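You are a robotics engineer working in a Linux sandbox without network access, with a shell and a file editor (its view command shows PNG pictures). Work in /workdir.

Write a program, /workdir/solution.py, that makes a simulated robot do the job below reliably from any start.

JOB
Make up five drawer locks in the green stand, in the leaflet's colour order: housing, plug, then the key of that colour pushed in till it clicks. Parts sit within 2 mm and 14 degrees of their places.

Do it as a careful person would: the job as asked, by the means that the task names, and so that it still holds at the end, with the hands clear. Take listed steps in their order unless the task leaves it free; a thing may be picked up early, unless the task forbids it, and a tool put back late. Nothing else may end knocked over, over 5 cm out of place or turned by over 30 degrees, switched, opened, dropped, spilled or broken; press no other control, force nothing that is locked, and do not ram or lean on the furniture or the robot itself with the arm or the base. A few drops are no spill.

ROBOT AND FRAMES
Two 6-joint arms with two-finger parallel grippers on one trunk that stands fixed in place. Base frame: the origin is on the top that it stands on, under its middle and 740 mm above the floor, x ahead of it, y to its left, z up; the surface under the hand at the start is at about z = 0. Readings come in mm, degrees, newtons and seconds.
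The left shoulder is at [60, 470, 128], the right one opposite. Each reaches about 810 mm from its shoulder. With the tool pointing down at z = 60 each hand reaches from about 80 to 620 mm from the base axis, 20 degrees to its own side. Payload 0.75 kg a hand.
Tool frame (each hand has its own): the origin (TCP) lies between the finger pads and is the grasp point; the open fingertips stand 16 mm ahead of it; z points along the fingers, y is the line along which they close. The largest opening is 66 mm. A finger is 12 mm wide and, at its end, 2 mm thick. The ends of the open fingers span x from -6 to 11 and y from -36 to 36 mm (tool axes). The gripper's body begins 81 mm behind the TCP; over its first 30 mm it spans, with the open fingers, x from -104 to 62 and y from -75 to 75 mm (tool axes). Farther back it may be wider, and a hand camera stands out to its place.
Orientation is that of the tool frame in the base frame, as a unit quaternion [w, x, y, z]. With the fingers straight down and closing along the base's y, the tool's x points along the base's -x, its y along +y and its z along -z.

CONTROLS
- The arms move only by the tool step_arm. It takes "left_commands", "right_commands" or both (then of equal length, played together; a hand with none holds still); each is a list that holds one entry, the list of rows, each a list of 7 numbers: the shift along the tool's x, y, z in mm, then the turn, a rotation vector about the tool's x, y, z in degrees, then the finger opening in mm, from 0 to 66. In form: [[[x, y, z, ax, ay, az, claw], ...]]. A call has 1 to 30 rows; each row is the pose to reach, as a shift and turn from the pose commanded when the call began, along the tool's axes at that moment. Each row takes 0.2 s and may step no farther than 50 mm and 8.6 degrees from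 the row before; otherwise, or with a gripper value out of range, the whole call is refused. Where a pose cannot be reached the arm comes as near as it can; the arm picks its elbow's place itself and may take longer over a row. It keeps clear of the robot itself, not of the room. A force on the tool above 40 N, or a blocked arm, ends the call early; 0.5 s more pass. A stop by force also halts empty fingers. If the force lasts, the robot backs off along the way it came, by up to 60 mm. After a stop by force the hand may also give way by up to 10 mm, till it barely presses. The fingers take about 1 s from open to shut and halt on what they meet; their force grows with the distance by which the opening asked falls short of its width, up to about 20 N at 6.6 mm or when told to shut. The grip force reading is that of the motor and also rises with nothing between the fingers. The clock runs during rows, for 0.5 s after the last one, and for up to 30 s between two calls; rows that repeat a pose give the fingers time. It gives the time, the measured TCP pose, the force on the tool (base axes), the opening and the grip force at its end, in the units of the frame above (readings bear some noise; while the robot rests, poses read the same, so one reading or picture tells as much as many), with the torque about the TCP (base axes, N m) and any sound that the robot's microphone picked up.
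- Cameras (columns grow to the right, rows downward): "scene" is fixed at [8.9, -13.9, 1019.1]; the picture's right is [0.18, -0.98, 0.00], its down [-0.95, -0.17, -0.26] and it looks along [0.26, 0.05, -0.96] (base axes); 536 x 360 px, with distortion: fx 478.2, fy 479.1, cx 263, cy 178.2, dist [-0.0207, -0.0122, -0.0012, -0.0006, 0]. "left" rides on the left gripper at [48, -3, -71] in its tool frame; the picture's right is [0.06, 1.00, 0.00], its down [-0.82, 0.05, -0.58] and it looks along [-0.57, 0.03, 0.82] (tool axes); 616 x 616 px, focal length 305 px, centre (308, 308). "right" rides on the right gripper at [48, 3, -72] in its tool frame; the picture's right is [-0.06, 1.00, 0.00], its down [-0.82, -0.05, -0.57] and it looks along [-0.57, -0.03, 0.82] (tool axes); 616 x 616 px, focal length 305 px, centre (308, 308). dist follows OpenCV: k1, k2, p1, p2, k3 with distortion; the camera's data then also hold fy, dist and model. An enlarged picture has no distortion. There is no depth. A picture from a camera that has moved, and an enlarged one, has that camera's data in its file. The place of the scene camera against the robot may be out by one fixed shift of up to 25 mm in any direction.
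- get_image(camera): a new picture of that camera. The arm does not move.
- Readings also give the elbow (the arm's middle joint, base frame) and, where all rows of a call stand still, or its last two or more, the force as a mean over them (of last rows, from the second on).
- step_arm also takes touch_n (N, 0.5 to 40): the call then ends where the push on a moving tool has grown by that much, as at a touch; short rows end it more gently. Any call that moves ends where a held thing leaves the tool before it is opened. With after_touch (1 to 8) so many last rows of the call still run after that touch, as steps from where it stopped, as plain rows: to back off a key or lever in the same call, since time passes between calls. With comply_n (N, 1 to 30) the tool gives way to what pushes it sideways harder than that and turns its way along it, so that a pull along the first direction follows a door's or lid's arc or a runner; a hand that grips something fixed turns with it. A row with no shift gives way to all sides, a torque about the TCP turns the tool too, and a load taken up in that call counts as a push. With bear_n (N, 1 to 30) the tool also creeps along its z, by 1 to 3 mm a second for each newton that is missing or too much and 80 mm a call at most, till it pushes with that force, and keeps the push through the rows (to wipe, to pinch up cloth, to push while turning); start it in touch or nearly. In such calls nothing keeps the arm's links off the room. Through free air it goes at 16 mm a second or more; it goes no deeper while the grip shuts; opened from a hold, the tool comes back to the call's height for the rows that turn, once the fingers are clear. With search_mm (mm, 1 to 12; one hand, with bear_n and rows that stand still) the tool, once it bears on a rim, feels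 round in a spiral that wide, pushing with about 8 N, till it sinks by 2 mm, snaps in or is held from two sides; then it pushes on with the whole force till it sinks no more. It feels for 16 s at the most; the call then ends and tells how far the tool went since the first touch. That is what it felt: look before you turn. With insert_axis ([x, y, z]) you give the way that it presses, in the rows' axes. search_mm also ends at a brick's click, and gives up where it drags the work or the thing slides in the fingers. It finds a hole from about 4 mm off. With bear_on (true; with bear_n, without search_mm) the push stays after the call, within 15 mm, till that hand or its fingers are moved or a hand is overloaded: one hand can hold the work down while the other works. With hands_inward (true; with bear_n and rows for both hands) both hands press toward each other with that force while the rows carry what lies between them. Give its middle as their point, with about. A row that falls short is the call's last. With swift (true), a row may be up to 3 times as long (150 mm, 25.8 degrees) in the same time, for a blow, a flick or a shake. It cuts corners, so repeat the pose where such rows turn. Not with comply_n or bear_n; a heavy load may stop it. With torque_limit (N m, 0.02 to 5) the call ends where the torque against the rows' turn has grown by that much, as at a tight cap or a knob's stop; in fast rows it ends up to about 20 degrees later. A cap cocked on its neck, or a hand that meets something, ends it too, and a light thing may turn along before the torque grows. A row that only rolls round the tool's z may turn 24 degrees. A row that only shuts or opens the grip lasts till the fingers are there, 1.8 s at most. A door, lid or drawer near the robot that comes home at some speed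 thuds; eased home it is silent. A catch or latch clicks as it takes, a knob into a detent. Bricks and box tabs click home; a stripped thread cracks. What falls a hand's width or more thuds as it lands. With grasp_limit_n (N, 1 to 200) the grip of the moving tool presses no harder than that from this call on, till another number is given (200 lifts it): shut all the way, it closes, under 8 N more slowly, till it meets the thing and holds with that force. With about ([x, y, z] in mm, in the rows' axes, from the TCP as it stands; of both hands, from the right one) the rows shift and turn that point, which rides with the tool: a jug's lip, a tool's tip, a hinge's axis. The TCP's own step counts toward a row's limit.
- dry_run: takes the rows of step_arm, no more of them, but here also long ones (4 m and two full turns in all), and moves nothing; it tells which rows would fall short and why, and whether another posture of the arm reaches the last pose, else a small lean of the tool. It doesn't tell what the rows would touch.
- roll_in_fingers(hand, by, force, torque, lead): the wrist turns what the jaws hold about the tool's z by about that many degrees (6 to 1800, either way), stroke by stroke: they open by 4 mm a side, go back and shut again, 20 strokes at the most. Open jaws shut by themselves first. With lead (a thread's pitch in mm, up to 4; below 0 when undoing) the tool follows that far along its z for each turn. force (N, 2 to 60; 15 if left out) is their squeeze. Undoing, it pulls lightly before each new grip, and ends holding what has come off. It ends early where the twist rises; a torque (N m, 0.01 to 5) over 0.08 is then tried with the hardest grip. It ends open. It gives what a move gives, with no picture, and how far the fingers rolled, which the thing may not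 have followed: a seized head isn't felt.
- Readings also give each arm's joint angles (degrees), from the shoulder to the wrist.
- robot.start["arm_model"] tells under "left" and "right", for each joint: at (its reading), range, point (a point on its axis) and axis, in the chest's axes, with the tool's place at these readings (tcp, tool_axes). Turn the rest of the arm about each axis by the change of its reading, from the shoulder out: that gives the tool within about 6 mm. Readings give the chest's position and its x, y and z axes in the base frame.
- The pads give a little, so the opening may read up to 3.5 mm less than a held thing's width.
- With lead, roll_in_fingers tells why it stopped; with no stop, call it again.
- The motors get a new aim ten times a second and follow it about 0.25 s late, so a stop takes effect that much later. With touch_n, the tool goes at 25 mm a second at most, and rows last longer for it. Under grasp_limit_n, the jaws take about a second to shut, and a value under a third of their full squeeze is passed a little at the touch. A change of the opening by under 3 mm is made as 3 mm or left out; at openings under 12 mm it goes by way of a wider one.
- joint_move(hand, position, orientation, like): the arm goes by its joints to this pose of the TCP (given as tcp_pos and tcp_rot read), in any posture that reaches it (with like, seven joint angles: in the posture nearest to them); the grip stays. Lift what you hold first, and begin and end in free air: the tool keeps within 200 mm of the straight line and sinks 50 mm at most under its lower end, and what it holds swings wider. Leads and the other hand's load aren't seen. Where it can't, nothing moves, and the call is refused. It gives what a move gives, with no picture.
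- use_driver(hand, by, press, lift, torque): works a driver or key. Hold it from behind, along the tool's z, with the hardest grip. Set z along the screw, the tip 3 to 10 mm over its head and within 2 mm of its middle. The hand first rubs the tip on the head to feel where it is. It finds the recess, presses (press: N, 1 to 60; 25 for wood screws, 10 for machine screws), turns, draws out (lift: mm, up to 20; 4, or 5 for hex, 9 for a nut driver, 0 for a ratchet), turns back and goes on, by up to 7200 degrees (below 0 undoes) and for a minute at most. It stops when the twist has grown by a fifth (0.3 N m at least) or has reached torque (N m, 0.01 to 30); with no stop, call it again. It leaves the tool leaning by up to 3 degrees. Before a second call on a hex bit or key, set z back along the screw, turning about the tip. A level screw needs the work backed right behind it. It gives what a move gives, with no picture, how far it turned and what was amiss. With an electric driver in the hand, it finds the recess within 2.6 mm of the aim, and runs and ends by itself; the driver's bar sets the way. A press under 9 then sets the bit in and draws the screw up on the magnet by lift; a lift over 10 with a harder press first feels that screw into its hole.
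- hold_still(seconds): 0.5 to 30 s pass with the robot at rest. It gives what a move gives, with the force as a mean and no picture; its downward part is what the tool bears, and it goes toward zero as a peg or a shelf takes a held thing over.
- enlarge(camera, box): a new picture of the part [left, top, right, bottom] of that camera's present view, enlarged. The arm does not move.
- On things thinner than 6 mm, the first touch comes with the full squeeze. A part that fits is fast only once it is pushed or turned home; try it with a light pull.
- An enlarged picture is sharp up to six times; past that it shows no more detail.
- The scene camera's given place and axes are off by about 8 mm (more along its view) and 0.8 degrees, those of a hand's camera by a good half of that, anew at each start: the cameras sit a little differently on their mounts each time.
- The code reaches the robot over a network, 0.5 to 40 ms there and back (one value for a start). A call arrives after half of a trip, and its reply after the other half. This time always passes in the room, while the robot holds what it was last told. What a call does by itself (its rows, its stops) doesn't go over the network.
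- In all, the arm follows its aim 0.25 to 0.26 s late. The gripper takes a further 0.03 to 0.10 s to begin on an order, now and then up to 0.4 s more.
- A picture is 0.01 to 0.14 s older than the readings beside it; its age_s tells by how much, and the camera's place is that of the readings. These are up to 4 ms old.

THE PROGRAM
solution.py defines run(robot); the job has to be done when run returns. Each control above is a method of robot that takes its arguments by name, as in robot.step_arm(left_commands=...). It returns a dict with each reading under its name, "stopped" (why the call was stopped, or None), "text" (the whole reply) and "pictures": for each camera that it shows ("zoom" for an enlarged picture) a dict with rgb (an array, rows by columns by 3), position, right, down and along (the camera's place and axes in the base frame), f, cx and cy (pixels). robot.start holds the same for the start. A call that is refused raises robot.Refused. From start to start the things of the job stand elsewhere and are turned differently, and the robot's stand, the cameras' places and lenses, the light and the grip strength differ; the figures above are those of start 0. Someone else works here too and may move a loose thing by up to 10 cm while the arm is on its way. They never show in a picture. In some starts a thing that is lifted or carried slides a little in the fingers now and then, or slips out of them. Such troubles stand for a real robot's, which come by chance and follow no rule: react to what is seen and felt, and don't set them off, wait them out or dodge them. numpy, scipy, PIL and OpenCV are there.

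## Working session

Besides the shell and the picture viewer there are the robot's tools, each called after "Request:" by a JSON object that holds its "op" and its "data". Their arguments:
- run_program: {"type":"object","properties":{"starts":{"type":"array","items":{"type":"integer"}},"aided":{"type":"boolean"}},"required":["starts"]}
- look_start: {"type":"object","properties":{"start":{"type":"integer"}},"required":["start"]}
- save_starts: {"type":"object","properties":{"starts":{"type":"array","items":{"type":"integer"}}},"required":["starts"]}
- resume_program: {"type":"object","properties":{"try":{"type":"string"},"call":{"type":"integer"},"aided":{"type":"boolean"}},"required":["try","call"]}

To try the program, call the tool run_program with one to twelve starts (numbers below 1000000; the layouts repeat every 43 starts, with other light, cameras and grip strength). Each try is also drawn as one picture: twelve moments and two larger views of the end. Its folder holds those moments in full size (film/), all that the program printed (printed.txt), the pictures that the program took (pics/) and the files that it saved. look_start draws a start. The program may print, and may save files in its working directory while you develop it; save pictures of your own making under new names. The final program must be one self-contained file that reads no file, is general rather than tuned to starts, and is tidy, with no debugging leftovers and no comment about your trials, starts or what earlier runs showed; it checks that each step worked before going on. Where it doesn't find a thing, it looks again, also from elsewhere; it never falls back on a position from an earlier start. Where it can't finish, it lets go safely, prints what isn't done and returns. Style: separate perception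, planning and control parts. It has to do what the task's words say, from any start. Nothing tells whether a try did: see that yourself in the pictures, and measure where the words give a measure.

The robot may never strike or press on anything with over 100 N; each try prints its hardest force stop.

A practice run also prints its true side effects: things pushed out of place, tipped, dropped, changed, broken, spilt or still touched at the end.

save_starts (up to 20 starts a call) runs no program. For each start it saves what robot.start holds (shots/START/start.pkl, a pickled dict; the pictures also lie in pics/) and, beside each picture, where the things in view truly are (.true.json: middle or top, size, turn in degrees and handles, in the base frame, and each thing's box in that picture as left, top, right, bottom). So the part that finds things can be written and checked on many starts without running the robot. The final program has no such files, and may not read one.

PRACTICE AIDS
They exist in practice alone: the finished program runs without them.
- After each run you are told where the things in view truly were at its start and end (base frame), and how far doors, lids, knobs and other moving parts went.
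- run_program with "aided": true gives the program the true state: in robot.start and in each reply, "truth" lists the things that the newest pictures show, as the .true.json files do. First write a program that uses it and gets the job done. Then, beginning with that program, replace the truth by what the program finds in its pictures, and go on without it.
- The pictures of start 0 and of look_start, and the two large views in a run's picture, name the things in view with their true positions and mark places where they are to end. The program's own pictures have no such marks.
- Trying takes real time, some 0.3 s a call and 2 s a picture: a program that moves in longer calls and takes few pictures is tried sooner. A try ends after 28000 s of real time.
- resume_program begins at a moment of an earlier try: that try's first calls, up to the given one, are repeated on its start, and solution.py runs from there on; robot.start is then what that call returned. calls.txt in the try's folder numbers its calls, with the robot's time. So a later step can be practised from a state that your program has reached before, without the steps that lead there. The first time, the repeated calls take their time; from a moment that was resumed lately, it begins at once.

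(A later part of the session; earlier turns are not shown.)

```bash
cd /workdir && cat dev/src/45_plan.py dev/src/60_scout.py
```

```text
# ---------------------------------------------------------------- planning: grasps, places and routes

HOVER, PULL = 40.0, 45.0
# What it costs to set a part down and take it anew, and to lay it aside however it may come to lie.
REGRASP_COST, ASIDE_COST = 50.0, 330.0


def grasps_of(kind):
    """Poses of the tool in a part's frame: the fingers close across its axis and may lean about that line."""
    grasps = []
    for depth, leans in kind.holds.items():
        R = about(EZ, np.arange(0, 360.0, 180 if kind is KEY else 15))[:, None] @ DOWN @ about(EY, np.union1d(leans, np.negative(leans)))
        grasps.append(Pose(-depth * EZ, R) * Pose(-PADS))
    return Pose.join(grasps)


def clear_of_floor(opening, tools, floor):
    """How far tools must rise for their fingertips to clear a floor."""
    tips = np.vstack([finger_points(FINGER_CORNERS[:4], opening, side) for side in (1, -1)])
    return np.maximum(floor + 1.2 - tools(tips)[..., 2].min(-1), 0)


def hold_costs(arm, opening, tools, floor, solids, most_rise):
    """What it costs an arm to have its tool at each of these poses round a part; infinite where it can't be done."""
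    lean, roll = slant(-tools.R[..., 2]), np.abs(tools.R[..., 2, 1])
    costs = np.where((lean < 59) & (roll < 0.3), 0.2 * lean + 3 * (lean / 40) ** 4 + 40 * roll, np.inf)
    usable = np.isfinite(costs)
    tools = tools[usable]
    rise = clear_of_floor(opening, tools, floor)
    tools = tools.shifted(rise[:, None] * EZ)
    codes = np.round(np.c_[tools.p, 50 * tools.R.reshape(-1, 9)] + 0.123) @ np.exp(np.arange(12))
    _, first, same = np.unique(codes, return_index=True, return_inverse=True)
    tools = tools[first]
    q = arm.chain.reach(tools)
    extra = arm.chain.strain(q) + 0.3 * arm.chain.strain(arm.chain.reach(tools.shifted(EZ * (HOVER + 5))))
    extra += np.where(rise[first] < most_rise, rise[first], np.inf)
    reached = np.isfinite(extra)
    gaps = arm_clearance(arm.chain, q[reached], hand_spheres(opening), solids, 8.0, table=-3.0)
    extra[reached] += np.where(gaps > -2, 45 * (1 - gaps / 8.0) ** 2 + 80 * np.maximum(0.8 - gaps, 0), np.inf)
    folded = np.isfinite(extra) & (q[:, 2] > FOLDED)
    gaps = arm_clearance(arm.chain, q[folded] - arm.offset, hand_spheres(WIDE), [arm.berth], 20.0, table=-50.0)
    extra[folded] += np.where(gaps > -12, 40 * (1 - gaps / 20.0) ** 2, np.inf)
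    costs[usable] += extra[same]
    return costs


def squared_up(pose, across):
    """A round part's pose, rolled about its own axis till its y is as near as can be to a direction."""
    return pose * upright(0, 0, 0, angle_about(EZ, EY, pose.R.T @ across))


def free_spots(solids, count=26):
    """Places on the table, spread over its middle, with room round them; and that room."""
    spots = level_grid(np.arange(100, 431, 10.0), np.arange(-260, 301, 10.0))
    column = spots[:, None] + np.array([5.0, 30.0, 60.0])[:, None] * EZ
    room = clearance(column, np.zeros(3), solids, 75)
    liking, chosen = np.where(room > 33, room - 0.12 * np.abs(spots[:, 1]) - 0.05 * np.abs(spots[:, 0] - 230), -np.inf), []
    while len(chosen) < count and np.isfinite(liking.max()):
        chosen.append(liking.argmax())
        liking[np.linalg.norm(spots - spots[chosen[-1]], axis=1) < 55] = -np.inf
    return spots[chosen], room[chosen]


class Plan:
    """The cheapest way of one part to its seat: directly, or set down and taken anew on the way."""

    def __init__(self, world, arms, part, lock):
        self.world, self.arms, self.part, self.kind = world, arms, part, part.kind
        self.solids = world.solids(without=part)
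        self.grasps = grasps_of(self.kind)
        self.seats = world.stand * lock.seat(self.kind) * upright(0, 0, 0, np.array([0.0, 180.0]))
        self.to_seat = np.array([self.seat_costs(arm, self.grasps).min(0) for arm in arms])
        self.rests = self.onward = self.to_rest = None

    def seat_costs(self, arm, grasps):
        """Costs of each grasp at the seat; one is dear if the camera would look along the part and not see its tip."""
        tools = self.seats[:, None] * grasps
        lean = slant(-tools.R[..., 2])
        costs = hold_costs(arm, self.kind.opening, tools, self.kind.rim(self.seats[0]), self.solids, 10.0)
        costs += 45 * np.exp(-(slant(unit(grasps(arm.eye.pose.p) - grasps(PADS))) / 14) ** 2)
        if self.kind is KEY:
            return costs
        return costs + np.where(lean < 37, 0.4 * lean, np.inf) + 6 * np.abs(tools.R[..., 1] @ self.world.stand.R[:, 1])

    def rest_costs(self, arm, rests, grasps):
        return hold_costs(arm, self.kind.opening, rests[:, None] * grasps, 0.0, self.solids, 7.0 if self.kind is KEY else 4.0)

    def weigh_rests(self):
        """Finds poses on the table at which the part could wait, and what the way on from each would cost."""
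        shapes = [] if self.kind is KEY else self.kind.rests["standing"][:1]
        if self.kind is KEY or not self.part.standing:
            shapes += [self.kind.rests["lying"][0] * upright(0, 0, 0, roll) for roll in (0, 180)]
        spots, room = free_spots(self.solids)
        places = Pose(spots[:, None], about(EZ, np.arange(0, 360.0, 30)))
        self.rests = Pose.join([places * shape for shape in shapes])
        toll = REGRASP_COST + np.tile(np.repeat(0.4 * (75 - room), 12), len(shapes)) + 0.2 * slant(self.rests.R[..., 2])
        table = np.stack([self.rest_costs(arm, self.rests, self.grasps) for arm in self.arms], 1)
        seatable = ((self.rests.R[:, 2, 2] > 0.9) | (self.kind is KEY))[:, None, None]
        self.to_rest = np.full(self.to_seat.shape, np.inf)
        for _ in range(3):
            exits = np.where(seatable, np.minimum(self.to_seat, self.to_rest), self.to_rest)
            self.onward = toll + (table + exits).min((1, 2), initial=np.inf)
            self.to_rest = (table + self.onward[:, None, None]).min(0, initial=np.inf)

    def hidden_share(self, arm, tools):
        """How much of the part other things hide from a hand's camera, hovering over each of these poses."""
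        marks = self.part.pose(np.outer([0] if self.part.standing else [0, 0.5, 1], self.kind.tip))[:, None]
        eyes, steps = tools.shifted(HOVER * EZ)(arm.eye.pose.p).reshape(-1, 1, 1, 3), np.arange(12.0, 70, 8)
        rays = marks + steps[:, None] * unit(eyes - marks)
        gaps = clearance(rays.reshape(-1, len(steps), 3), np.full(len(steps), 3.0), self.world.solids(self.part, filled=False), 1.0)
        return (gaps < 0).reshape(*tools.p.shape[:-1], -1).mean(-1)

    def leanings(self, tools, near=None, loyalty=0.0, shunned=()):
        """Each arm's costs for a poor view from over these poses, for turns that have failed, and for leaving the posture that it has."""
        def likeness(R, spread):
            return np.exp(-(np.linalg.norm(tools.R - R, axis=(-2, -1)) / spread) ** 2)

        costs = [75 * self.hidden_share(arm, tools) - loyalty * (arm is near) * likeness(arm.pose.R, 0.25) for arm in self.arms]
        return np.array(costs) + 25 * sum(likeness(R, 0.6) for R in shunned)

    def pick(self, *wishes):
        """Cost, arm and tool pose of the best grasp."""
        pose = self.part.pose
        if self.kind is not KEY and abs(pose.R[2, 2]) < 0.5:
            pose = squared_up(pose, np.cross(EZ, pose.R[:, 2]))
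        aside = np.array([0.0, -2.7, 2.7])[:, None]
        tools, floor = pose * self.grasps * Pose(aside[..., None] * EX), pose(self.kind.hull())[:, 2].min()
        floor = floor if floor > 3 else 0.0
        costs = np.array([hold_costs(arm, self.kind.opening, tools, floor, self.solids, 7.0 if self.kind is KEY else 4.0) for arm in self.arms])
        costs += 4 * np.abs(aside) + self.leanings(tools, *wishes)
        to_seat = (self.to_seat if self.part.standing or self.kind is KEY else self.to_seat + np.inf)[:, None]
        if self.rests is None and (costs + to_seat).min() > costs.min() + REGRASP_COST:
            self.weigh_rests()
        costs += to_seat if self.rests is None else np.minimum(to_seat, self.to_rest[:, None]).clip(max=ASIDE_COST)
        k, *best = np.unravel_index(costs.argmin(), costs.shape)
        tool = tools[tuple(best)]
        return costs.min(), self.arms[k], tool.shifted(EZ * clear_of_floor(self.kind.opening, tool, floor))

    def drag(self, *wishes):
        """Cost, arm, tool pose and pull for sliding the part to more room, with the shut fingertips pressed on it."""
        kind, pose = self.kind, self.part.pose
        hull, pulls = pose(kind.hull()), PULL * ring(1, 0, 16)[:, :3]
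        ways = hull + (np.linspace(0, 1, 7)[:, None, None] * pulls).reshape(-1, 1, 3)
        gaps = clearance(ways, np.zeros(len(hull)), self.solids, 30.0).reshape(7, -1)
        inward = pulls @ unit(self.world.stand.p - pose.p) / PULL
        gains = np.where(gaps.min(0) > min(gaps[0, 0], 2) - 1, gaps[-1] - gaps[0] + 3 * inward, -np.inf)
        best = np.argsort(-gains)[:5]
        shares = np.array([0.0] if self.part.standing else [0.22, 0.55, 0.85] if kind is KEY else [0.5, 0.25, 0.75])
        spots = pose(np.outer(shares, kind.tip)) + (hull[:, 2].max() - max(pose.p[2], pose(kind.tip)[2])) * EZ
        leans = np.array([0.0, 20, -20, 35, -35, 50, -50])
        R = about(EZ, np.arange(0, 360.0, 15))[:, None] @ DOWN @ about(EY, leans)
        tools = Pose(spots[:, None, None], R) * Pose(np.outer(4.9 * np.sign(leans), EX) - FINGERTIP)
        steps = (np.linspace(0, 1, 3)[:, None, None] * pulls[best])[:, :, None, None, None]
        costs = np.array([hold_costs(arm, 0.0, tools.shifted(steps), 0.0, self.solids, 4.0).max(0) for arm in self.arms])
        costs += self.leanings(tools, *wishes)[:, None] + 20 * np.arange(len(shares))[:, None, None] - 4 * gains[best, None, None, None]
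        k, pull, *tool = np.unravel_index(costs.argmin(), costs.shape)
        return costs.min(), self.arms[k], tools[tuple(tool)], pulls[best[pull]]

    def stand_off(self, arm, tool):
        """A small level shift that keeps the open fingers farther from what stands near while they go down or up."""
        shifts = np.vstack([0 * EX, 2.5 * ring(1, 0, 8)[:, :3]])
        spheres = hand_spheres(self.kind.opening)
        gaps = clearance(tool.shifted(shifts + 3 * EZ)(spheres[:, :3]), spheres[:, 3], self.solids, 4.0)
        return shifts[np.argmax(gaps - 0.2 * np.linalg.norm(shifts, axis=1) - 0.15 * np.abs(shifts @ tool.R[:, 1]))]

    def place(self, arm, held):
        """For a part held thus in the tool frame: its goal, whether that is its seat, and the held pose to use."""
        costs = self.seat_costs(arm, Pose.join([held.inv()]))[:, 0]
        options = [(costs.min(), self.seats[costs.argmin()], True, held)]
        if self.rests is None and costs.min() > REGRASP_COST + 15:
            self.weigh_rests()
        if self.rests is not None and len(self.rests):
            level = held if self.kind is KEY else squared_up(held, EY)
            standing = self.rests.R[:, 2, 2] > 0.9
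            for chosen, pose in ((standing, held), (~standing, level)):
                if chosen.any():
                    rests = self.rests[chosen]
                    costs = self.rest_costs(arm, rests, Pose.join([pose.inv()]))[:, 0] + np.minimum(self.onward[chosen], 1e3)
                    options.append((costs.min(), rests[costs.argmin()], False, pose))
        return min(options, key=lambda option: option[0])


def vantage(arms, target, distance, solids, yaw=0.0, side=None, above=25.0):
    """Arm and joint angles from which a hand camera has a point in the clear band over its fingers.

    The line of sight is as near as can be to straight down, or to the direction side; the hand's yaw near the one given.
    """
    wanted = -EZ if side is None else unit(side)
    leans = level_grid(*[np.array([-40, -28, -18, -9, 0, 9, 18, 28, 40.0])] * 2)
    yaws = np.arange(-180, 180.0, 20)
    costs = (0.7 * np.linalg.norm(leans, axis=1)[:, None] + 0.2 * np.abs(yaws)).ravel()
    options = []
    for arm in arms:
        sight = arm.eye.pose.R @ about(EX, above) @ EZ
        aimed = Rotation.align_vectors([wanted, about(EZ, yaw) @ EY], [sight, EY], [1e3, 1])[0].as_matrix()
        R = (turn(leans)[:, None] @ about(wanted, yaws) @ aimed).reshape(-1, 3, 3)
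        q = arm.chain.reach(Pose(target, R) * Pose(-arm.eye.pose.p - distance * sight))
        total = costs + 0.5 * arm.chain.strain(q)
        best = [k for k in np.argsort(total)[:300] if np.isfinite(total[k])]
        free = arm_clearance(arm.chain, q[best], hand_spheres(WIDE), solids, 30.0) > 25
        options += [(total[k], arm, q[k]) for k in np.array(best, int)[free][:1]]
    return min(options, key=lambda option: option[0])[1:] if options else (None, None)


def route(chain, start, end, spheres, solids):
    """Joint angles along a way between two postures, arched as little as keeps it clear."""
    t = np.linspace(0, 1, 41)[:, None]
    best = -np.inf, None
    for back, up in ((0, 0), (3, 2), (6, 4), (12, 0), (10, 8), (20, 0), (16, 14), (30, -10), (30, 10), (45, -10)):
        path = start + t * (end - start) + np.sin(np.pi * t).clip(0) ** 0.6 * [0, -back, -up, 0, back + up, 0]
        path[1:-1] = np.clip(path[1:-1], chain.low + 4 + 8 * np.eye(6)[2], chain.high - 4)
        gaps = arm_clearance(chain, path, spheres, solids, 25.0)
        gone = np.r_[0, np.linalg.norm(np.diff(chain.pose(path).p, axis=0), axis=1).cumsum()]
        spare = (gaps - np.minimum(22, np.minimum(gaps[0] + 0.2 * gone, gaps[-1] + 0.2 * (gone[-1] - gone)))).min()
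        if spare > best[0]:
            best = spare, path
        if spare > -2:
            break
    best[0] > -2 or note(tight=best[0], start=start, end=end)  #DBG
    return best[1]


# ---------------------------------------------------------------- control: looking round

SURVEY_TILES = [[left, 0, left + 250, 250] for left in (0, 183, 366)]

# Views of the stand for calibration: mm along it from its middle, distance, and the hand's yaw and leans in degrees.
STAND_VIEWS = [(40, 230, 0, 15, 0), (80, 190, 60, 10, -10), (90, 180, -60, 15, 10), (60, 150, 0, 5, 15), (110, 150, 20, -15, -10),
               (20, 170, -20, 30, -5), (100, 130, 0, 10, 0)]


class Scout:
    """Takes the hands round to see things, and keeps the world up to date."""

    def __init__(self, robot):
        self.arms = [Arm(robot, "left"), Arm(robot, "right")]
        self.world = World([arm.chain.points[0] for arm in self.arms])
        self.busy = list(self.arms)
        self.stand, self.stand_lost, self.surveys = None, False, 0

    def park(self, arm):
        if arm in self.busy:
            arm.swing(arm.chain.reach(Pose((270, 480 * arm.sign, 240), DOWN)), self.world.solids(), claw=WIDE)
            self.busy.remove(arm)

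    def use(self, arm):
        """Gets the other arm out of the way."""
        for other in self.arms:
            if other is not arm:
                self.park(other)
        self.busy = [arm]

    def view_from(self, target, distance, arms=None, **options):
        """Brings a hand to where its camera looks at a point; None if no hand gets there."""
        arm, q = vantage(arms or self.arms, np.array(target, float), distance, self.world.solids(), **options)
        if arm is not None:
            self.use(arm)
            arm.swing(q, self.world.solids(), claw=WIDE)
        return arm

    def aim(self, arm, target, distance, yaw, inward, ahead):
        """Turns a hand's camera on a point, leaning farther inward where the arm needs that; tells whether it could."""
        sight = arm.eye.pose.R @ about(EX, 24.0) @ EZ
        for extra in (0, 10, 20, 30):
            R = turn([-arm.sign * (inward + extra), ahead, 0]) @ about(EZ, arm.sign * yaw) @ DOWN
            tool = Pose(target, R) * Pose(-arm.eye.pose.p - distance * sight)
            q = arm.chain.reach(tool)
            if q[2] > 25 and q[4] > 12 and tool.p[2] > 88:
                if arm_clearance(arm.chain, q[None], hand_spheres(WIDE), self.world.solids(), 20.0)[0] > 15:
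                    arm.swing(q, self.world.solids())
                    return True
        return False

    def measure_eye(self, arm):
        for openings in ((24.0, WIDE), (36.0, 14.0, WIDE)):
            views, widths = [], []
            for opening in openings:
                arm.grip(opening)
                view = arm.look(arm.pose((3, 0, 5)), 60) if opening < 30 else arm.look()
                view.camera, view.hidden[:] = arm.eye.given, 0
                views.append(view)
                widths.append(arm.width)
            eye = find_eye(views, widths)
            if eye is not None:
                arm.eye.measured = eye
                return
        raise Mishap(f"the {arm.side} camera doesn't show the fingers")

    def calibrate(self):
        """Finds the stand, and with it where the hands and their cameras truly are."""
        calibration = Calibration(self.arms)
        for arm in self.arms:
            self.use(arm)
            known = self.world.stand is not None
            guess = self.world.stand if known else upright(240, 0, STAND_TOP, -90)
            for k, (shift, distance, yaw) in enumerate([((0, 0, 0), 280, 0), ((-40, 30, 0), 320, 20), ((40, -30, 0), 320, -20)]):
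                if self.aim(arm, guess.p + shift, distance, yaw, 25, 0):
                    if arm.eye.measured is arm.eye.given:
                        self.measure_eye(arm)
                    view = arm.look()
                    fit = search_stand(view, guess, 70 if known else 130)
                    note(first=(arm.side, round(fit.score, 2), fit.count))  #DBG
                    if fit.score > 0.55 and fit.count > 150:
                        break
            else:
                raise Mishap(f"the {arm.side} hand doesn't find the stand")
            arm.eye.balance(view, fit.pose)
            calibration.add(arm, view, fit)
            self.world.place_stand(calibration.stand)
            for along, *place in STAND_VIEWS:
                if self.aim(arm, calibration.stand((-arm.sign * along, 0, 0)), *place):
                    view = arm.look()
                    fit = search_stand(view, calibration.stand, 18)
                    view.forget()
                    note(cal=(arm.side, round(fit.score, 2), fit.count, fit.pose.minus(calibration.stand)))  #DBG
                    if fit.score > 0.55:
                        calibration.add(arm, view, fit)
            calibration.revise()
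            self.stand = calibration.stand
            self.world.place_stand(self.stand)
        note(calibrated=calibration.state, scores=[round(s.score, 2) for s in calibration.sightings])  #DBG

    def study_leaflet(self):
        """Finds the leaflet and reads the colour order from it."""
        for across, distance in ((-80, 370), (-170, 330), (10, 350), (-120, 400)):
            arm = self.view_from((520, across, 70), distance, side=(1, 0.05, -0.5))
            leaflet = arm and find_leaflet(arm.look())
            if leaflet is None:
                continue
            self.world.leaflet, bar = leaflet, leaflet(LEAFLET_BAR.p)
            arm = self.view_from(bar, 0.65 * distance, side=-leaflet.R[:, 2] - 0.4 * EZ)
            order = arm and read_leaflet(arm.look(bar, 190), leaflet)
            note(leaflet=leaflet, order=order)  #DBG
            if order:
                self.world.locks = [Lock(index, colour) for index, colour in enumerate(order)]
                return
        raise Mishap("the leaflet can't be read")

    def scan(self, places, **options):
        """Enlarged pictures of the table round some places."""
        views, sheet = [], rectangle(LEAFLET_HALF_WIDTH + 4, LEAFLET_HEIGHT / 2, 0, 30)[:, :3] + EY * (LEAFLET_HEIGHT / 2 - 3)
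        self.world.stand = self.stand
        for x, y in places:
            arm = self.view_from((x, y, 15), 290, **options)
            for box in SURVEY_TILES if arm else ():
                views.append(arm.look(box=box))
                note(tile=len(views))  #DBG
                views[-1].hide(self.world.leaflet(sheet))
        return views

    def take_stock(self, views):
        """Brings the loose parts up to date from some views; one that they should show and don't is doubted."""
        world = self.world
        found, unseen = merged(find_parts(views, world, [part for part in world.parts if not part.lock]), world.parts)
        for part in unseen:
            if not part.lock and any(view.shows(view.project(part.middle), 50) for view in views):
                part.support = min(part.support, DOUBTFUL_SUPPORT)
        world.parts = sort_out(found + unseen, world)
        for lock in world.locks:
            keys = [part for part in world.parts if part.kind is KEY and part.colour == lock.colour]
            if KEY not in lock.parts and not any(key.standing or key.lock or key.support > SURE_SUPPORT for key in keys):
                fallen = find_fallen_key(views, world, lock.colour)
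                if fallen:
                    world.parts = sort_out([part for part in world.parts if part not in keys and not clash(part, fallen)] + [fallen], world)
        note(surveyed=[(p.kind.name, p.colour, p.pose, p.support, 100) for p in world.parts], boards=world.boards, stand=world.stand)  #DBG

    def survey(self):
        """Looks over the whole table for the boards and the loose parts, each time from other places."""
        shift, yaw = [((0, 0), 0), ((60, 90), 25), ((-50, -90), -25)][self.surveys % 3]
        self.surveys += 1
        columns = (370, 30, -310) if self.arms[0] in self.busy else (-310, 30, 370)
        rows = np.linspace(135, self.stand.p[0] + 125, 3)
        views = self.scan([(x + shift[0], y + shift[1]) for k, y in enumerate(columns) for x in rows[::(-1) ** k]], yaw=yaw)
        boards = find_boards(views)
        self.world.boards = boards + [old for old in self.world.boards if not any(new.p[2] == old.p[2] for new in boards)]
        self.take_stock(views)

    def look_under(self):
        """Looks aslant from both sides for parts under the stand and behind it."""
        ends = self.stand(np.outer([-90, 0, 90], EX))[:, :2]
        self.take_stock(self.scan(ends, side=(0.65, 0, -1)) + self.scan(ends[::-1], side=(-0.65, 0, -1)))

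    def look_round(self, point):
        """Looks for the loose parts within a hand's length of a point."""
        self.take_stock(self.scan([(point[0] + 52 * k, point[1] + 40 * (-1) ** k) for k in range(-2, 3)]))

    def see_stand(self, view):
        """The stand's pose as a close view tells it."""
        stand = refit(view, bench_model(self.world.locks), self.stand, 2.5)
        if stand is None:
            self.stand_lost = True
            raise Mishap("the stand isn't clear to see")
        return stand

    def find_stand_again(self):
        for side in (EX, -EX):
            arm = self.view_from(self.stand.p, 290, side=0.3 * side - EZ)
            view = arm and arm.look()
            fit = arm and search_stand(view, self.stand, 110, [lock.index for lock in self.world.locks if not lock.parts])
            if fit and fit.score > 0.5 and fit.count > 120:
                self.stand = self.world.stand = levelled(view, fit.pose, STAND_TOP, fit.pose.p)
                self.stand_lost = False
                return
        raise Mishap("the stand isn't found")

    def inspect(self, arm, part):
        """Brings the world up to date round a part that a hand hovers over; gives the part as it is now seen."""
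        world, view = self.world, arm.look(part.middle, 125)
        if part.lock:
            return self.judge(view, part.lock, part.kind)

        def near(parts):
            return [other for other in parts if np.linalg.norm(other.middle - part.middle) < 65]

        def refitted(pose, model, slack, solid):
            seen = solid.distance(part.middle[None])[0] < 45 and refit(view, model, pose, slack)
            return levelled(view, seen, pose.p[2], part.middle) if seen else pose

        supports = world.supports()
        world.boards = [refitted(board, board_model(board.p[2], 2.0), 4.0, solid) for board, solid in zip(world.boards, supports)]
        world.stand = refitted(self.stand, bench_model(world.locks), 2.5, supports[-1])
        others = [other for other in world.parts if other is not part]
        found, others = merged(near(find_parts([view], world, [part] + near(others))), others)
        world.parts = sort_out(found + others, world, found)
        same = [new for new in found if new in world.parts and new.kind is part.kind and (new.kind is HOUSING or new.colour == part.colour)]
        note(inspected=part.pose, found=[(p.kind.name, p.colour, p.pose, p.support) for p in found])  #DBG
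        if not same:
            raise Mishap(f"a {part.kind.name} is no longer where it was seen")
        return min(same, key=lambda new: np.linalg.norm(new.middle - part.middle))

    def judge(self, view, lock, kind):
        """Records whether a lock's part is home, from a view of it; gives the part if it is stuck on its way there."""
        lock.parts[kind] = lock.seat(kind)
        stand = refit(view, bench_model(self.world.locks), self.stand, 2.5) or self.stand
        del lock.parts[kind]
        pose = find_in_lock(view, stand, lock, kind)
        self.world.parts = [part for part in self.world.parts if part.lock is not lock]
        if pose is None:
            raise Mishap(f"the {kind.name} isn't in the {lock.colour} lock")
        if lock.holds(kind, pose):
            lock.parts[kind] = pose
            return None
        self.world.stand = levelled(view, stand, STAND_TOP, stand(pose.p))
        self.world.parts.append(Part(kind, self.world.stand * pose, lock=lock))
        return self.world.parts[-1]

    def check(self, lock, kind):
        """Goes to look whether a lock's part is home, from a second side if the first doesn't show it."""
        seat = self.stand * lock.seat(kind)
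        for side in (EX, -EX):
            arm = self.view_from(seat.p, 165, side=0.6 * side - EZ)
            with suppress(Mishap):
                return arm and self.judge(arm.look(seat.p, 140), lock, kind)
```

```bash
cd /workdir && cat dev/src/20_vision.py dev/src/25_models.py
```

```text
# ---------------------------------------------------------------- perception: pictures and edge fitting


class View:
    """A picture together with its camera."""

    def __init__(self, picture):
        axes = np.array([picture["right"], picture["down"], picture["along"]], float).T
        self.camera = Pose(picture["position"], orthonormal(axes))
        self.focal = np.array([picture["f"], picture.get("fy", picture["f"])], float)
        self.centre = np.array([picture["cx"], picture["cy"]], float)
        self.dist = picture.get("dist")
        self.rgb = np.ascontiguousarray(picture["rgb"])
        self.size = np.array(self.rgb.shape[1::-1])
        self.hidden = np.zeros(self.rgb.shape[:2], np.uint8)
        self.forget()

    def forget(self):
        """Frees the filtered copies of the picture."""
        self._tones, self._fields = {}, {}

    def tone(self, blur=0.7):
        """Logarithm of the smoothed colours, in which contrasts don't depend on the light."""
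        blur = round(blur, 1)
        if blur not in self._tones:
            self._tones[blur] = np.log(cv2.GaussianBlur(self.rgb.astype(np.float32), (0, 0), blur) + 20)
        return self._tones[blur]

    def field(self, spread):
        """For each pixel and each of eight directions, how near (on the scale of spread pixels) such an edge lies."""
        spread = max(1, round(spread))
        if spread not in self._fields:
            shrink = max(1, spread // 3)
            tone = self.tone(max(0.8, 0.5 * shrink))[shrink // 2::shrink, shrink // 2::shrink]
            gx, gy = (cv2.Sobel(tone, cv2.CV_32F, *axis) / 4 for axis in ((1, 0), (0, 1)))
            sizes = np.stack([contrast(gx * np.cos(a) + gy * np.sin(a), 0)[1] for a in np.arange(8) * np.pi / 8], -1)
            best = sizes.max(-1, keepdims=True) + 1e-6
            sizes = (0.5 * best ** 2 / (best ** 2 + 0.06 ** 2) + 0.5 * best / (best + 0.2)) * (sizes / best) ** 8
            disc = cv2.getStructuringElement(cv2.MORPH_ELLIPSE, (2 * round(0.6 * spread / shrink - 0.3) + 1,) * 2)
            near = cv2.GaussianBlur(cv2.dilate(sizes.astype(np.float32), disc), (0, 0), 0.5 * spread / shrink)
            near -= 0.6 * near.mean(-1, keepdims=True) + 0.08
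            near[self.hidden[shrink // 2::shrink, shrink // 2::shrink] > 0] = 0
            self._fields[spread] = np.pad(near, ((1, 1), (1, 1), (0, 0))), shrink
        return self._fields[spread]

    def depth(self, points):
        return (np.asarray(points, float) - self.camera.p) @ self.camera.R[:, 2]

    def scale(self, point):
        """Pixels to the millimetre at a point."""
        return self.focal[0] / max(float(self.depth(point)), 10.0)

    def project(self, points):
        local = (np.asarray(points, float) - self.camera.p) @ self.camera.R
        xy = local[..., :2] / np.maximum(local[..., 2:], 1.0)
        if self.dist is not None:
            k1, k2, p1, p2, k3 = self.dist
            x, y = xy[..., 0], xy[..., 1]
            r = np.minimum(x * x + y * y, 1.5)
            gain = 1 + r * (k1 + r * (k2 + r * k3))
            xy = np.stack([x * gain + 2 * p1 * x * y + p2 * (r + 2 * x * x),
                           y * gain + 2 * p2 * x * y + p1 * (r + 2 * y * y)], -1)
        return xy * self.focal + self.centre

    def ray(self, uv):
        xy = (np.asarray(uv, float) - self.centre) / self.focal
        return np.concatenate([xy, np.ones_like(xy[..., :1])], -1) @ self.camera.R.T

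    def on_level(self, uv, z):
        ray = self.ray(uv)
        return self.camera.p + ray * (z - self.camera.p[2]) / np.minimum(ray[..., 2:], -1e-3)

    def shows(self, uv, margin=3):
        inside = np.all((uv >= margin) & (uv < self.size - margin), -1)
        at = np.clip(uv, 0, self.size - 1).astype(int)
        return inside & (self.hidden[at[..., 1], at[..., 0]] == 0)

    def hide(self, points):
        """Marks the outline of a convex body as not to be looked at."""
        hull = cv2.convexHull(np.clip(self.project(points), -2e4, 2e4).astype(np.int32))
        cv2.fillConvexPoly(self.hidden, hull, 1)


def sample(image, uv):
    """Bilinear samples of an image; uv counts from the picture's corner."""
    uv = np.asarray(uv, np.float32) - 0.5
    flat = uv.reshape(-1, 2)
    count = len(flat)
    flat = np.pad(flat, ((0, -count % 512), (0, 0))).reshape(-1, 512, 2)
    out = cv2.remap(image, flat, None, cv2.INTER_LINEAR, borderMode=cv2.BORDER_REPLICATE)
    return out.reshape(-1, *image.shape[2:])[:count].reshape(*uv.shape[:-1], *image.shape[2:])


def strokes(points, gap, closed=False, dark=0):
    """Edge samples along a polyline, as rows of point, tangent and dark side (1 left, -1 right, 0 either)."""
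    points = np.asarray(points, float)
    if closed:
        points = np.vstack([points, points[:1]])
    rows = []
        n = max(1, int(round(np.linalg.norm(b - a) / gap)))
        at = a + (np.arange(n)[:, None] + 0.5) / n * (b - a)
        rows.append(np.c_[at, np.tile(unit(b - a), (n, 1)), np.full(n, dark)])
    return np.vstack(rows)


def ring(radius, z, count, dark=0):
    """Edge samples of a level circle round the z axis; its inside is on the left."""
    a = (np.arange(count) + 0.5) * 2 * np.pi / count
    c, s, zero = np.cos(a), np.sin(a), np.zeros(count)
    return np.c_[radius * c, radius * s, zero + z, -s, c, zero, zero + dark]


def placed(edges, pose):
    return np.c_[pose(edges[:, :3]), edges[:, 3:6] @ pose.R.T, edges[:, 6]]


def behind(points, eye, low, high, radius=None):
    """Which points a box hides from the eye; with a radius, the box is cut to a drum round the z axis."""
    way = eye - points
    way = np.where(np.abs(way) < 1e-9, 1e-9, way)
    a, b = (np.array(low) + 0.05 - points) / way, (np.array(high) - 0.05 - points) / way
    enter, leave = np.minimum(a, b).max(1), np.maximum(a, b).min(1)
    if radius is not None:
        square = (way[:, :2] ** 2).sum(1)
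        nearest = -(points[:, :2] * way[:, :2]).sum(1) / square
        miss = ((points[:, :2] + nearest[:, None] * way[:, :2]) ** 2).sum(1)
        half = np.sqrt(np.maximum((radius - 0.05) ** 2 - miss, 0) / square)
        enter, leave = np.maximum(enter, nearest - half), np.minimum(leave, nearest + half)
    return (enter < leave) & (leave > 0) & (enter < 1)


def image_edges(view, edges):
    """Where edge samples fall in a view, and the normals that point to their right side."""
    uv = view.project(edges[:, :3])
    along = unit(view.project(edges[:, :3] + 0.1 * edges[:, 3:6]) - uv)
    return uv, np.c_[-along[:, 1], along[:, 0]]


def contrast(change, dark):
    """Strength, 0 to 1, of colour steps; a step with the wrong side dark counts for nothing."""
    size = (change ** 2).mean(-1) + 2 * change.var(-1)
    size = size * (change.sum(-1) * dark >= 0)
    return size / (size + 0.045 ** 2), np.sqrt(size)


def edge_peaks(view, uv, normal, dark, reach):
    """Offsets and strengths of the colour steps on each normal, within reach pixels."""
    step = max(1.0, round(reach / 10))
    half = int(np.ceil(reach / step)) + 2
    offsets = np.arange(-half, half + 1) * step
    at = uv[:, None] + offsets[None, :, None] * normal[:, None]
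    along = (normal[:, ::-1] * [1, -1])[:, None] * 1.5 * step
    image = view.tone(0.7 * step)
    profile = (sample(image, at - along) + sample(image, at) + sample(image, at + along)) / 3
    strength, size = contrast(profile[:, 2:] - profile[:, :-2], dark[:, None])
    before, here, after = size[:, :-2], size[:, 1:-1], size[:, 2:]
    peak = (here > before) & (here >= after)
    fine = 0.5 * (before - after) / np.minimum(before - 2 * here + after, -1e-9)
    return offsets[2:-2] + np.where(peak, fine, 0) * step, peak * strength[:, 1:-1] * (0.8 + 0.2 * here / (here + 0.2))


class Fit:
    """Result of an edge fit: the pose, the share of edges met, and how many were in sight."""

    def __init__(self, pose, score=0.0, count=0, information=None):
        self.pose, self.score, self.count, self.information = pose, score, count, information

    @property
    def evidence(self):
        return (self.score - 0.3) * self.count


def fit_edges(sights, pose, slack, reaches, prior=None):
    """Moves a pose till the edges of its model lie on the colour steps of the pictures.

    sights are pairs of a view and a model, which gives the edges that an eye in the model's frame sees.
    slack is the expected error of the prior pose in mm and degrees, reaches the search widths in mm.
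    """
    prior = pose if prior is None else prior
    stiffness = 1 / np.maximum(np.asarray(slack, float), 1e-3) ** 2
    fit = Fit(pose)
    for reach in reaches:
        found = []
        for view, model in sights:
            edges = placed(model(pose.inv()(view.camera.p)), pose)
            uv, normal = image_edges(view, edges)
            keep = view.shows(uv) & (view.depth(edges[:, :3]) > 15)
            if keep.sum() < 3:
                continue
            edges, uv, normal = edges[keep], uv[keep], normal[keep]
            pixels = max(2.5, reach * view.scale(edges[:, :3].mean(0)))
            gradient = np.stack([((view.project(edges[:, :3] + 0.01 * e) - uv) * normal).sum(1) for e in np.eye(3)], 1)
            jac = 100 * np.c_[gradient, np.radians(np.cross(edges[:, :3] - pose.p, gradient))]
            found.append((jac, *edge_peaks(view, uv, normal, edges[:, 6], pixels), pixels))
        if not found:
            return Fit(pose)
        step, off = np.zeros(6), pose.minus(prior)
        for share in (0.6, 0.45, 0.33, 0.25, 0.25):
            lhs, rhs, met = np.diag(stiffness), -stiffness * off, []
            for jac, offsets, strengths, pixels in found:
                sigma = max(0.8, share * pixels)
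                liking = strengths * np.exp(-0.5 * ((offsets - (jac @ step)[:, None]) / sigma) ** 2)
                best = liking.argmax(1)[:, None]
                liking, target = np.take_along_axis(liking, best, 1)[:, 0], np.take_along_axis(offsets, best, 1)[:, 0]
                weight = liking / sigma ** 2
                lhs, rhs = lhs + jac.T @ (jac * weight[:, None]), rhs + jac.T @ (weight * target)
                met.append(liking)
            step = np.linalg.solve(lhs, rhs)
        met = np.concatenate(met)
        pose = pose.nudged(step)
        fit = Fit(pose, float(met.mean()), len(met), lhs)
    return fit


def support_of(view, edges, centre):
    """How well the picture bears out a model's edges all round its centre: the mean over the worse half of eight sectors."""
    uv, normal = image_edges(view, edges)
    offsets, strengths = edge_peaks(view, uv, normal, edges[:, 6], max(2.5, view.scale(centre)))
    met = np.where(view.shows(uv), (strengths * np.exp(-0.5 * (offsets / max(1.0, 0.3 * view.scale(centre))) ** 2)).max(1), 0.2)
    sectors = (np.arctan2(*(uv - view.project(centre)).T) // (np.pi / 4)).astype(int) % 8
    return np.sort([met[sectors == k].mean() if (sectors == k).any() else 0.5 for k in range(8)])[:4].mean()


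def slide_scores(view, edges, shifts, blur):
    """How well edges meet the picture's colour steps under each of some shifts in space."""
    uv, normal = image_edges(view, edges)
    at = view.project(edges[None, :, :3] + shifts[:, None])
    image, side = view.tone(blur), normal * blur * 1.4
    strength, size = contrast(sample(image, at + side) - sample(image, at - side), edges[:, 6])
    seen = view.shows(at)
    strength = 0.5 * strength + 0.5 * size / (size + 0.15)
    return ((strength - 0.2) * seen).mean(1)


def match(view, edges, p, R, spread):
    """How well a model's edges meet those of the picture, for many poses given as origins p and axes R."""
    field, shrink = view.field(spread)
    local = np.float32(view.camera.R.T @ R)
    origin = np.float32((p - view.camera.p) @ view.camera.R)
    scores = []
    for k in range(0, len(p), 1500):
        at = local[k:k + 1500] @ np.float32(edges[:, :3].T) + origin[k:k + 1500, :, None]
        along = local[k:k + 1500] @ np.float32(edges[:, 3:6].T)
        depth = np.maximum(at[:, 2], 1)
        x, y = at[:, 0] / depth, at[:, 1] / depth
        way = np.rint(np.arctan2(along[:, 0] - x * along[:, 2], y * along[:, 2] - along[:, 1]) * (8 / np.pi)).astype(int) % 8
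        u, v = (np.clip((c * np.float32(f) + np.float32(centre)) / shrink + 1, 0, limit - 1).astype(int)
                for c, f, centre, limit in zip((x, y), view.focal, view.centre, field.shape[1::-1]))
        scores.append(field[v, u, way].mean(1))
    return np.concatenate(scores)


def hunt(view, edges, p, R, slack, spreads, count=4, crowd=1500):
    """The few best poses of a model, bred from many rough ones with ever smaller changes.

    slack is the first change across the line of sight and along it in mm, and of tilt and turn in degrees;
    spreads are the ever smaller distances in mm over which an edge counts as met.
    """
    random = np.random.default_rng(0)
    scale = view.scale(np.median(p, 0))
    probe = edges[::max(1, len(edges) // 6), :3]
    for round_, spread in enumerate(spreads):
        order = np.argsort(-match(view, edges, p, R, spread * scale))[:crowd]
        p, R = p[order], R[order]
        marks = view.project(probe @ R.transpose(0, 2, 1) + p[:, None])
        free, kept = np.ones(len(p), bool), []
        last = round_ == len(spreads) - 1
        while free.any() and len(kept) < (count if last else count + 40 // (1 + round_)):
            kept.append(free.argmax())
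            free &= np.abs(marks - marks[kept[-1]]).max((1, 2)) > 1.5 * spread * scale
        if last:
            return [Pose(p[k], R[k]) for k in kept]
        parents = np.resize(kept, crowd)
        step = random.normal(size=(crowd, 7)) * np.array(slack)[[0, 0, 0, 1, 2, 2, 3]] * spread / spreads[0]
        step *= random.uniform(0.2, 1, (crowd, 1)) * (np.arange(crowd) >= len(kept))[:, None]
        p = p[parents] + step[:, :3] * [1, 1, 0] + step[:, 3:4] * unit(p[parents] - view.camera.p)
        R = Rotation.from_rotvec(step[:, 4:], degrees=True).as_matrix() @ R[parents]


def spread_out(poses, shifts):
    """Origins and axes of each pose under each shift."""
    return (np.concatenate([pose.p + shifts for pose in poses]),
            np.concatenate([np.broadcast_to(pose.R, (len(shifts), 3, 3)) for pose in poses]))

# ---------------------------------------------------------------- perception: edge models


def finger_model(width):
    outline = np.array([(11.3, 9.7, 0), (8.6, 1.55, 16), (8.6, -0.1, 16), (-1.15, -0.1, 15.4), (-16.1, 4.15, -25)])
    edges = np.vstack([strokes(finger_points(outline, width, side), 1.0, dark=side) for side in (1, -1)])
    return lambda eye: edges


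def flatted_ring(radius, flat, z, count):
    """Edge samples of a circle with two flats at x = +-flat."""
    edges = ring(radius, z, count)
    cut = np.abs(edges[:, 0]) > flat
    edges[cut, 0] = np.sign(edges[cut, 0]) * flat
    edges[cut, 3:6] = np.sign(edges[cut, :1]) * EY
    return edges


def rectangle(x, y, z, gap, dark=0):
    return strokes([(x, -y, z), (x, y, z), (-x, y, z), (-x, -y, z)], gap, closed=True, dark=dark)


def drum(radius, low, high, flat=None):
    return (-(flat or radius), -radius, low), (flat or radius, radius, high), radius


def in_sight(edges, eye, solids):
    return edges[~np.any([behind(edges[:, :3], eye, *solid) for solid in solids], 0)]


def flanks(radius, low, high, eye, gap, flat=np.inf):
    """The two straight sides of a drum's outline."""
    rim = flatted_ring(radius, flat, 0, 120)[:, :2]
    way = rim - eye[:2]
    bearing = np.arctan2(eye[1] * way[:, 0] - eye[0] * way[:, 1], -way @ eye[:2])
    return np.vstack([strokes([(*rim[k], low), (*rim[k], high)], gap) for k in (bearing.argmin(), bearing.argmax())])


def limb(radius, rounding, eye, count):
    """The outline of a drum's rounded top edge."""
    edges = ring(radius, 0, count)
    out, sight = edges[:, :3] / radius, eye - edges[:, :3]
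    slope = np.arctan(-(out * sight).sum(1) / np.where(np.abs(sight[:, 2]) < 1e-3, 1e-3, sight[:, 2]))[:, None]
    edges[:, :3] += rounding * ((np.cos(slope) - 1) * out + (np.sin(slope) - 1) * EZ)
    return edges[slope[:, 0] > 0]


def stand_model(gap=3.0, empty=range(5)):
    """Edges of the stand and of its empty holes."""
    x, y, inner = STAND_HALF_LENGTH, STAND_HALF_WIDTH, STAND_HALF_LENGTH - STAND_LEG
    foot, floor = STAND_FOOT - STAND_TOP, -STAND_TOP
    parts = [strokes([(-x, -y, 0), (x, -y, 0), (x, y, 0), (-x, y, 0)], gap, closed=True)]
    for s in (1, -1):
        parts.append(strokes([(-inner, s * y, floor), (-inner, s * y, -STAND_PLATE), (inner, s * y, -STAND_PLATE),
                              (inner, s * y, floor)], 1.3 * gap))
        parts.append(strokes([(s * x, -y, 0), (s * x, -y, foot), (s * STAND_FOOT_END, -y, foot),
                              (s * STAND_FOOT_END, y, foot), (s * x, y, foot), (s * x, y, 0)], gap))
    for hole in HOLE_X[list(empty)]:
        parts.append(placed(flatted_ring(HOLE_RADIUS, HOLE_FLAT, 0, int(np.clip(72 / gap, 12, 64))), Pose((hole, 0, 0))))
    edges = np.vstack(parts)

    def model(eye):
        return in_sight(edges, eye, STAND_BOXES)

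    return model


def notched_bore(z, gap, dark):
    arc = np.linspace(-1, 1, 15) * np.arccos(NOTCH_HALF_WIDTH / BORE_RADIUS)
    half = np.vstack([BORE_RADIUS * np.c_[np.cos(arc), np.sin(arc)], [(NOTCH_HALF_WIDTH, NOTCH_END), (-NOTCH_HALF_WIDTH, NOTCH_END)]])
    return strokes(np.c_[np.vstack([half, -half]), np.full(2 * len(half), z)], gap, closed=True, dark=dark)


def housing_model(gap=1.0, seated=False, dark=0):
    top, count = FLANGE_RADIUS - FLANGE_CHAMFER, int(48 / gap)
    solids = [drum(top, -FLANGE_CHAMFER, 0), drum(FLANGE_RADIUS, -FLANGE_THICK, -FLANGE_CHAMFER)]
    parts = [notched_bore(0, 0.7 * gap, dark), ring(FLANGE_RADIUS, -FLANGE_CHAMFER, count), ring(FLANGE_RADIUS, -FLANGE_THICK, count),
             ring(top, 0, count // 2)]
    neck, end = 1.7 - HOUSING_LENGTH, HOUSING_RADIUS - 0.85
    if not seated:
        solids += [drum(HOUSING_RADIUS - 0.45, neck, -FLANGE_THICK, HOUSING_FLAT), drum(end, -HOUSING_LENGTH, neck, HOUSING_FLAT)]
        parts += [notched_bore(-HOUSING_LENGTH, gap, -dark), flatted_ring(HOUSING_RADIUS, HOUSING_FLAT, neck, count // 2),
                  flatted_ring(end, HOUSING_FLAT, -HOUSING_LENGTH, count)]
        y = np.sqrt((HOUSING_RADIUS - 0.4) ** 2 - HOUSING_FLAT ** 2)
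        parts += [strokes([(sx * HOUSING_FLAT, sy * y, neck), (sx * HOUSING_FLAT, sy * y, -FLANGE_THICK)], 2.5 * gap)
                  for sx in (1, -1) for sy in (1, -1)]
    edges = np.vstack(parts)

    def model(eye):
        sides = [] if seated else [flanks(HOUSING_RADIUS - 0.2, neck, -FLANGE_THICK, eye, 1.3 * gap, HOUSING_FLAT)]
        return in_sight(np.vstack([edges, *sides]), eye, solids)

    return model


def plug_model(gap=1.0, seated=False):
    count = int(48 / gap)
    solids = [drum(CAP_RADIUS - 0.3, -CAP_THICK, -CAP_ROUNDING)]
    parts = [ring(CAP_RADIUS, -CAP_THICK, count)]
    if not seated:
        step = PLUG_BODY_END + 2.2
        solids += [drum(PLUG_RADIUS, -PLUG_BODY_END, -CAP_THICK), drum(3.8, -step, -PLUG_BODY_END)]
        parts += [ring(PLUG_RADIUS, -PLUG_BODY_END, count // 2), ring(3.8, -step, count // 4), rectangle(*TANG, -PLUG_LENGTH, 1.5 * gap)]
        x, root = WAFER_HALF_WIDTH, np.sqrt(PLUG_RADIUS ** 2 - WAFER_HALF_WIDTH ** 2) + 0.05
        for k, z in enumerate(WAFER_Z):
            s = (-1) ** k
            solids.append(((-x, min(0, s * WAFER_END), z - WAFER_HALF_THICK), (x, max(0, s * WAFER_END), z + WAFER_HALF_THICK)))
            for face in (z - WAFER_HALF_THICK, z + WAFER_HALF_THICK):
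                parts.append(strokes([(x, s * root, face), (x, s * WAFER_END, face), (-x, s * WAFER_END, face), (-x, s * root, face)], 2.2 * gap))
            for face in (z - SLOT_HALF_THICK, z + SLOT_HALF_THICK):
                rim = ring(PLUG_RADIUS, face, count // 2)
                parts.append(rim[-s * rim[:, 1] > root])
    edges = np.vstack(parts)
    mouth, slot = rectangle(*KEYWAY_MOUTH, 0, 0.8 * gap), rectangle(*KEYWAY, -KEYWAY_CHAMFER, 0.7 * gap, dark=1)

    def model(eye):
        rise = unit(eye)[2]
        at_mouth = slot[:, :2] + (eye[:2] - slot[:, :2]) * KEYWAY_CHAMFER / max(eye[2], 1e-3)
        keyway = [mouth, slot[np.all(np.abs(at_mouth) < KEYWAY_MOUTH, 1)]] if rise > 0.35 else []
        sides = [] if seated else [flanks(PLUG_RADIUS, -PLUG_BODY_END, -CAP_THICK, eye, 1.3 * gap)]
        if abs(rise) < 0.6:
            sides.append(flanks(CAP_RADIUS, -CAP_THICK, -CAP_ROUNDING, eye, 0.6 * gap))
        return np.vstack([*keyway, limb(CAP_RADIUS, CAP_ROUNDING, eye, count), in_sight(np.vstack([edges, *sides]), eye, solids)])

    return model


def outline(corners, rounding, eye, gap):
    """The outline of a convex body: the hull of its corners, thickened by the rounding."""
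    sight = unit(corners.mean(0) - eye)
    across = np.linalg.svd(sight[None])[2][1:]
    angles = np.arange(16) * np.pi / 8
    points = (corners[:, None] + rounding * np.c_[np.cos(angles), np.sin(angles)] @ across).reshape(-1, 3)
    flat = (points - eye) @ across.T / ((points - eye) @ sight)[:, None]
    hull = points[cv2.convexHull(np.float32(1000 * flat), returnPoints=False)[:, 0]]
    sides = np.roll(hull, -1, 0) - hull
    ends = np.cumsum(np.linalg.norm(sides, axis=1))
    at = np.arange(gap / 2, ends[-1], gap)
    k = np.searchsorted(ends, at)
    return np.c_[hull[k] + sides[k] - (ends[k] - at)[:, None] * unit(sides[k]), unit(sides[k]), 0 * at]


def key_model(gap=1.0, seated=False):
    angles, inner = np.radians([0, 30, 60, 90]), BOW_CORNER - BOW_ROUNDING
    half = np.vstack([[BOW_HALF_WIDTH - BOW_CORNER, -BOW_CORNER] + inner * np.c_[np.cos(angles), np.sin(angles)],
                      [(BOW_HALF_WIDTH - BOW_ROUNDING, -BOW_SIDE_END), (BOW_NECK, BOW_ROUNDING - BOW_END)]])
    corners = np.array([(sx * (BOW_HALF_THICK - BOW_ROUNDING), sy * y, z) for y, z in half for sx in (1, -1) for sy in (1, -1)])
    solids = [((-BOW_HALF_THICK, -y, -z), (BOW_HALF_THICK, y, 0)) for y, z in ((BOW_HALF_WIDTH, BOW_SIDE_END), (BOW_NECK + 1, BOW_END))]
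    y, top, bottom = RING_SLOT

    def model(eye):
        parts = [outline(corners, BOW_ROUNDING, eye, 0.6 * gap)]
        if abs(eye[0]) > 0.15 * np.linalg.norm(eye):
            x = np.sign(eye[0]) * BOW_HALF_THICK
            parts.append(strokes([(x, y, -top), (x, -y, -top), (x, -y, -bottom), (x, y, -bottom)], gap, closed=True))
        if not seated:
            blade = np.array([(np.sign(eye[0]) * BLADE_HALF_THICK, *corner) for corner in BLADE] + [(0, 0.1, -KEY_LENGTH)])
            parts += [in_sight(strokes(blade * [1, side, 1], 0.8 * gap), eye, solids) for side in (1, -1)]
        return np.vstack(parts)

    return model


def board_model(height, gap=4.0):
    x, y = BOARD_HALF_LENGTH, BOARD_HALF_WIDTH
    parts = [rectangle(x, y, 0, gap), rectangle(x, y, -height, gap)]
    parts += [strokes([(sx * x, sy * y, 0), (sx * x, sy * y, -height)], gap) for sx in (1, -1) for sy in (1, -1)]
    if height == BOARD_HEIGHTS[1]:
        parts += [placed(rectangle(*POCKET, 0, gap), Pose((k * POCKET_PITCH, 0, 0))) for k in range(-2, 3)]
    edges = np.vstack(parts)
    return lambda eye: in_sight(edges, eye, [((-x, -y, -height), (x, y, 0))])


def leaflet_model(gap=6.0):
    sheet = placed(rectangle(LEAFLET_HALF_WIDTH, LEAFLET_HEIGHT / 2, 0, gap, dark=-1), Pose(EY * LEAFLET_HEIGHT / 2))
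    edges = np.vstack([sheet, placed(rectangle(*LEAFLET_BAR_HALF, 0, gap / 3, dark=1), LEAFLET_BAR)])
    return lambda eye: edges


def bench_model(locks, gap=1.5):
    """Edges of the stand with all that is home in it."""
    stand = stand_model(gap, [lock.index for lock in locks if not lock.parts])
    seated = [(kind.model(0.6 * gap, seated=True), lock.parts[kind], kind is list(lock.parts)[-1]) for lock in locks for kind in lock.parts]

    def model(eye):
        parts = [stand(eye)]
        for part, pose, topmost in seated:
            edges = part(pose.inv()(eye))
            parts.append(placed(edges if topmost else edges[np.hypot(*edges[:, :2].T) > FLANGE_RADIUS - 1], pose))
        return np.vstack(parts)

    return model
```

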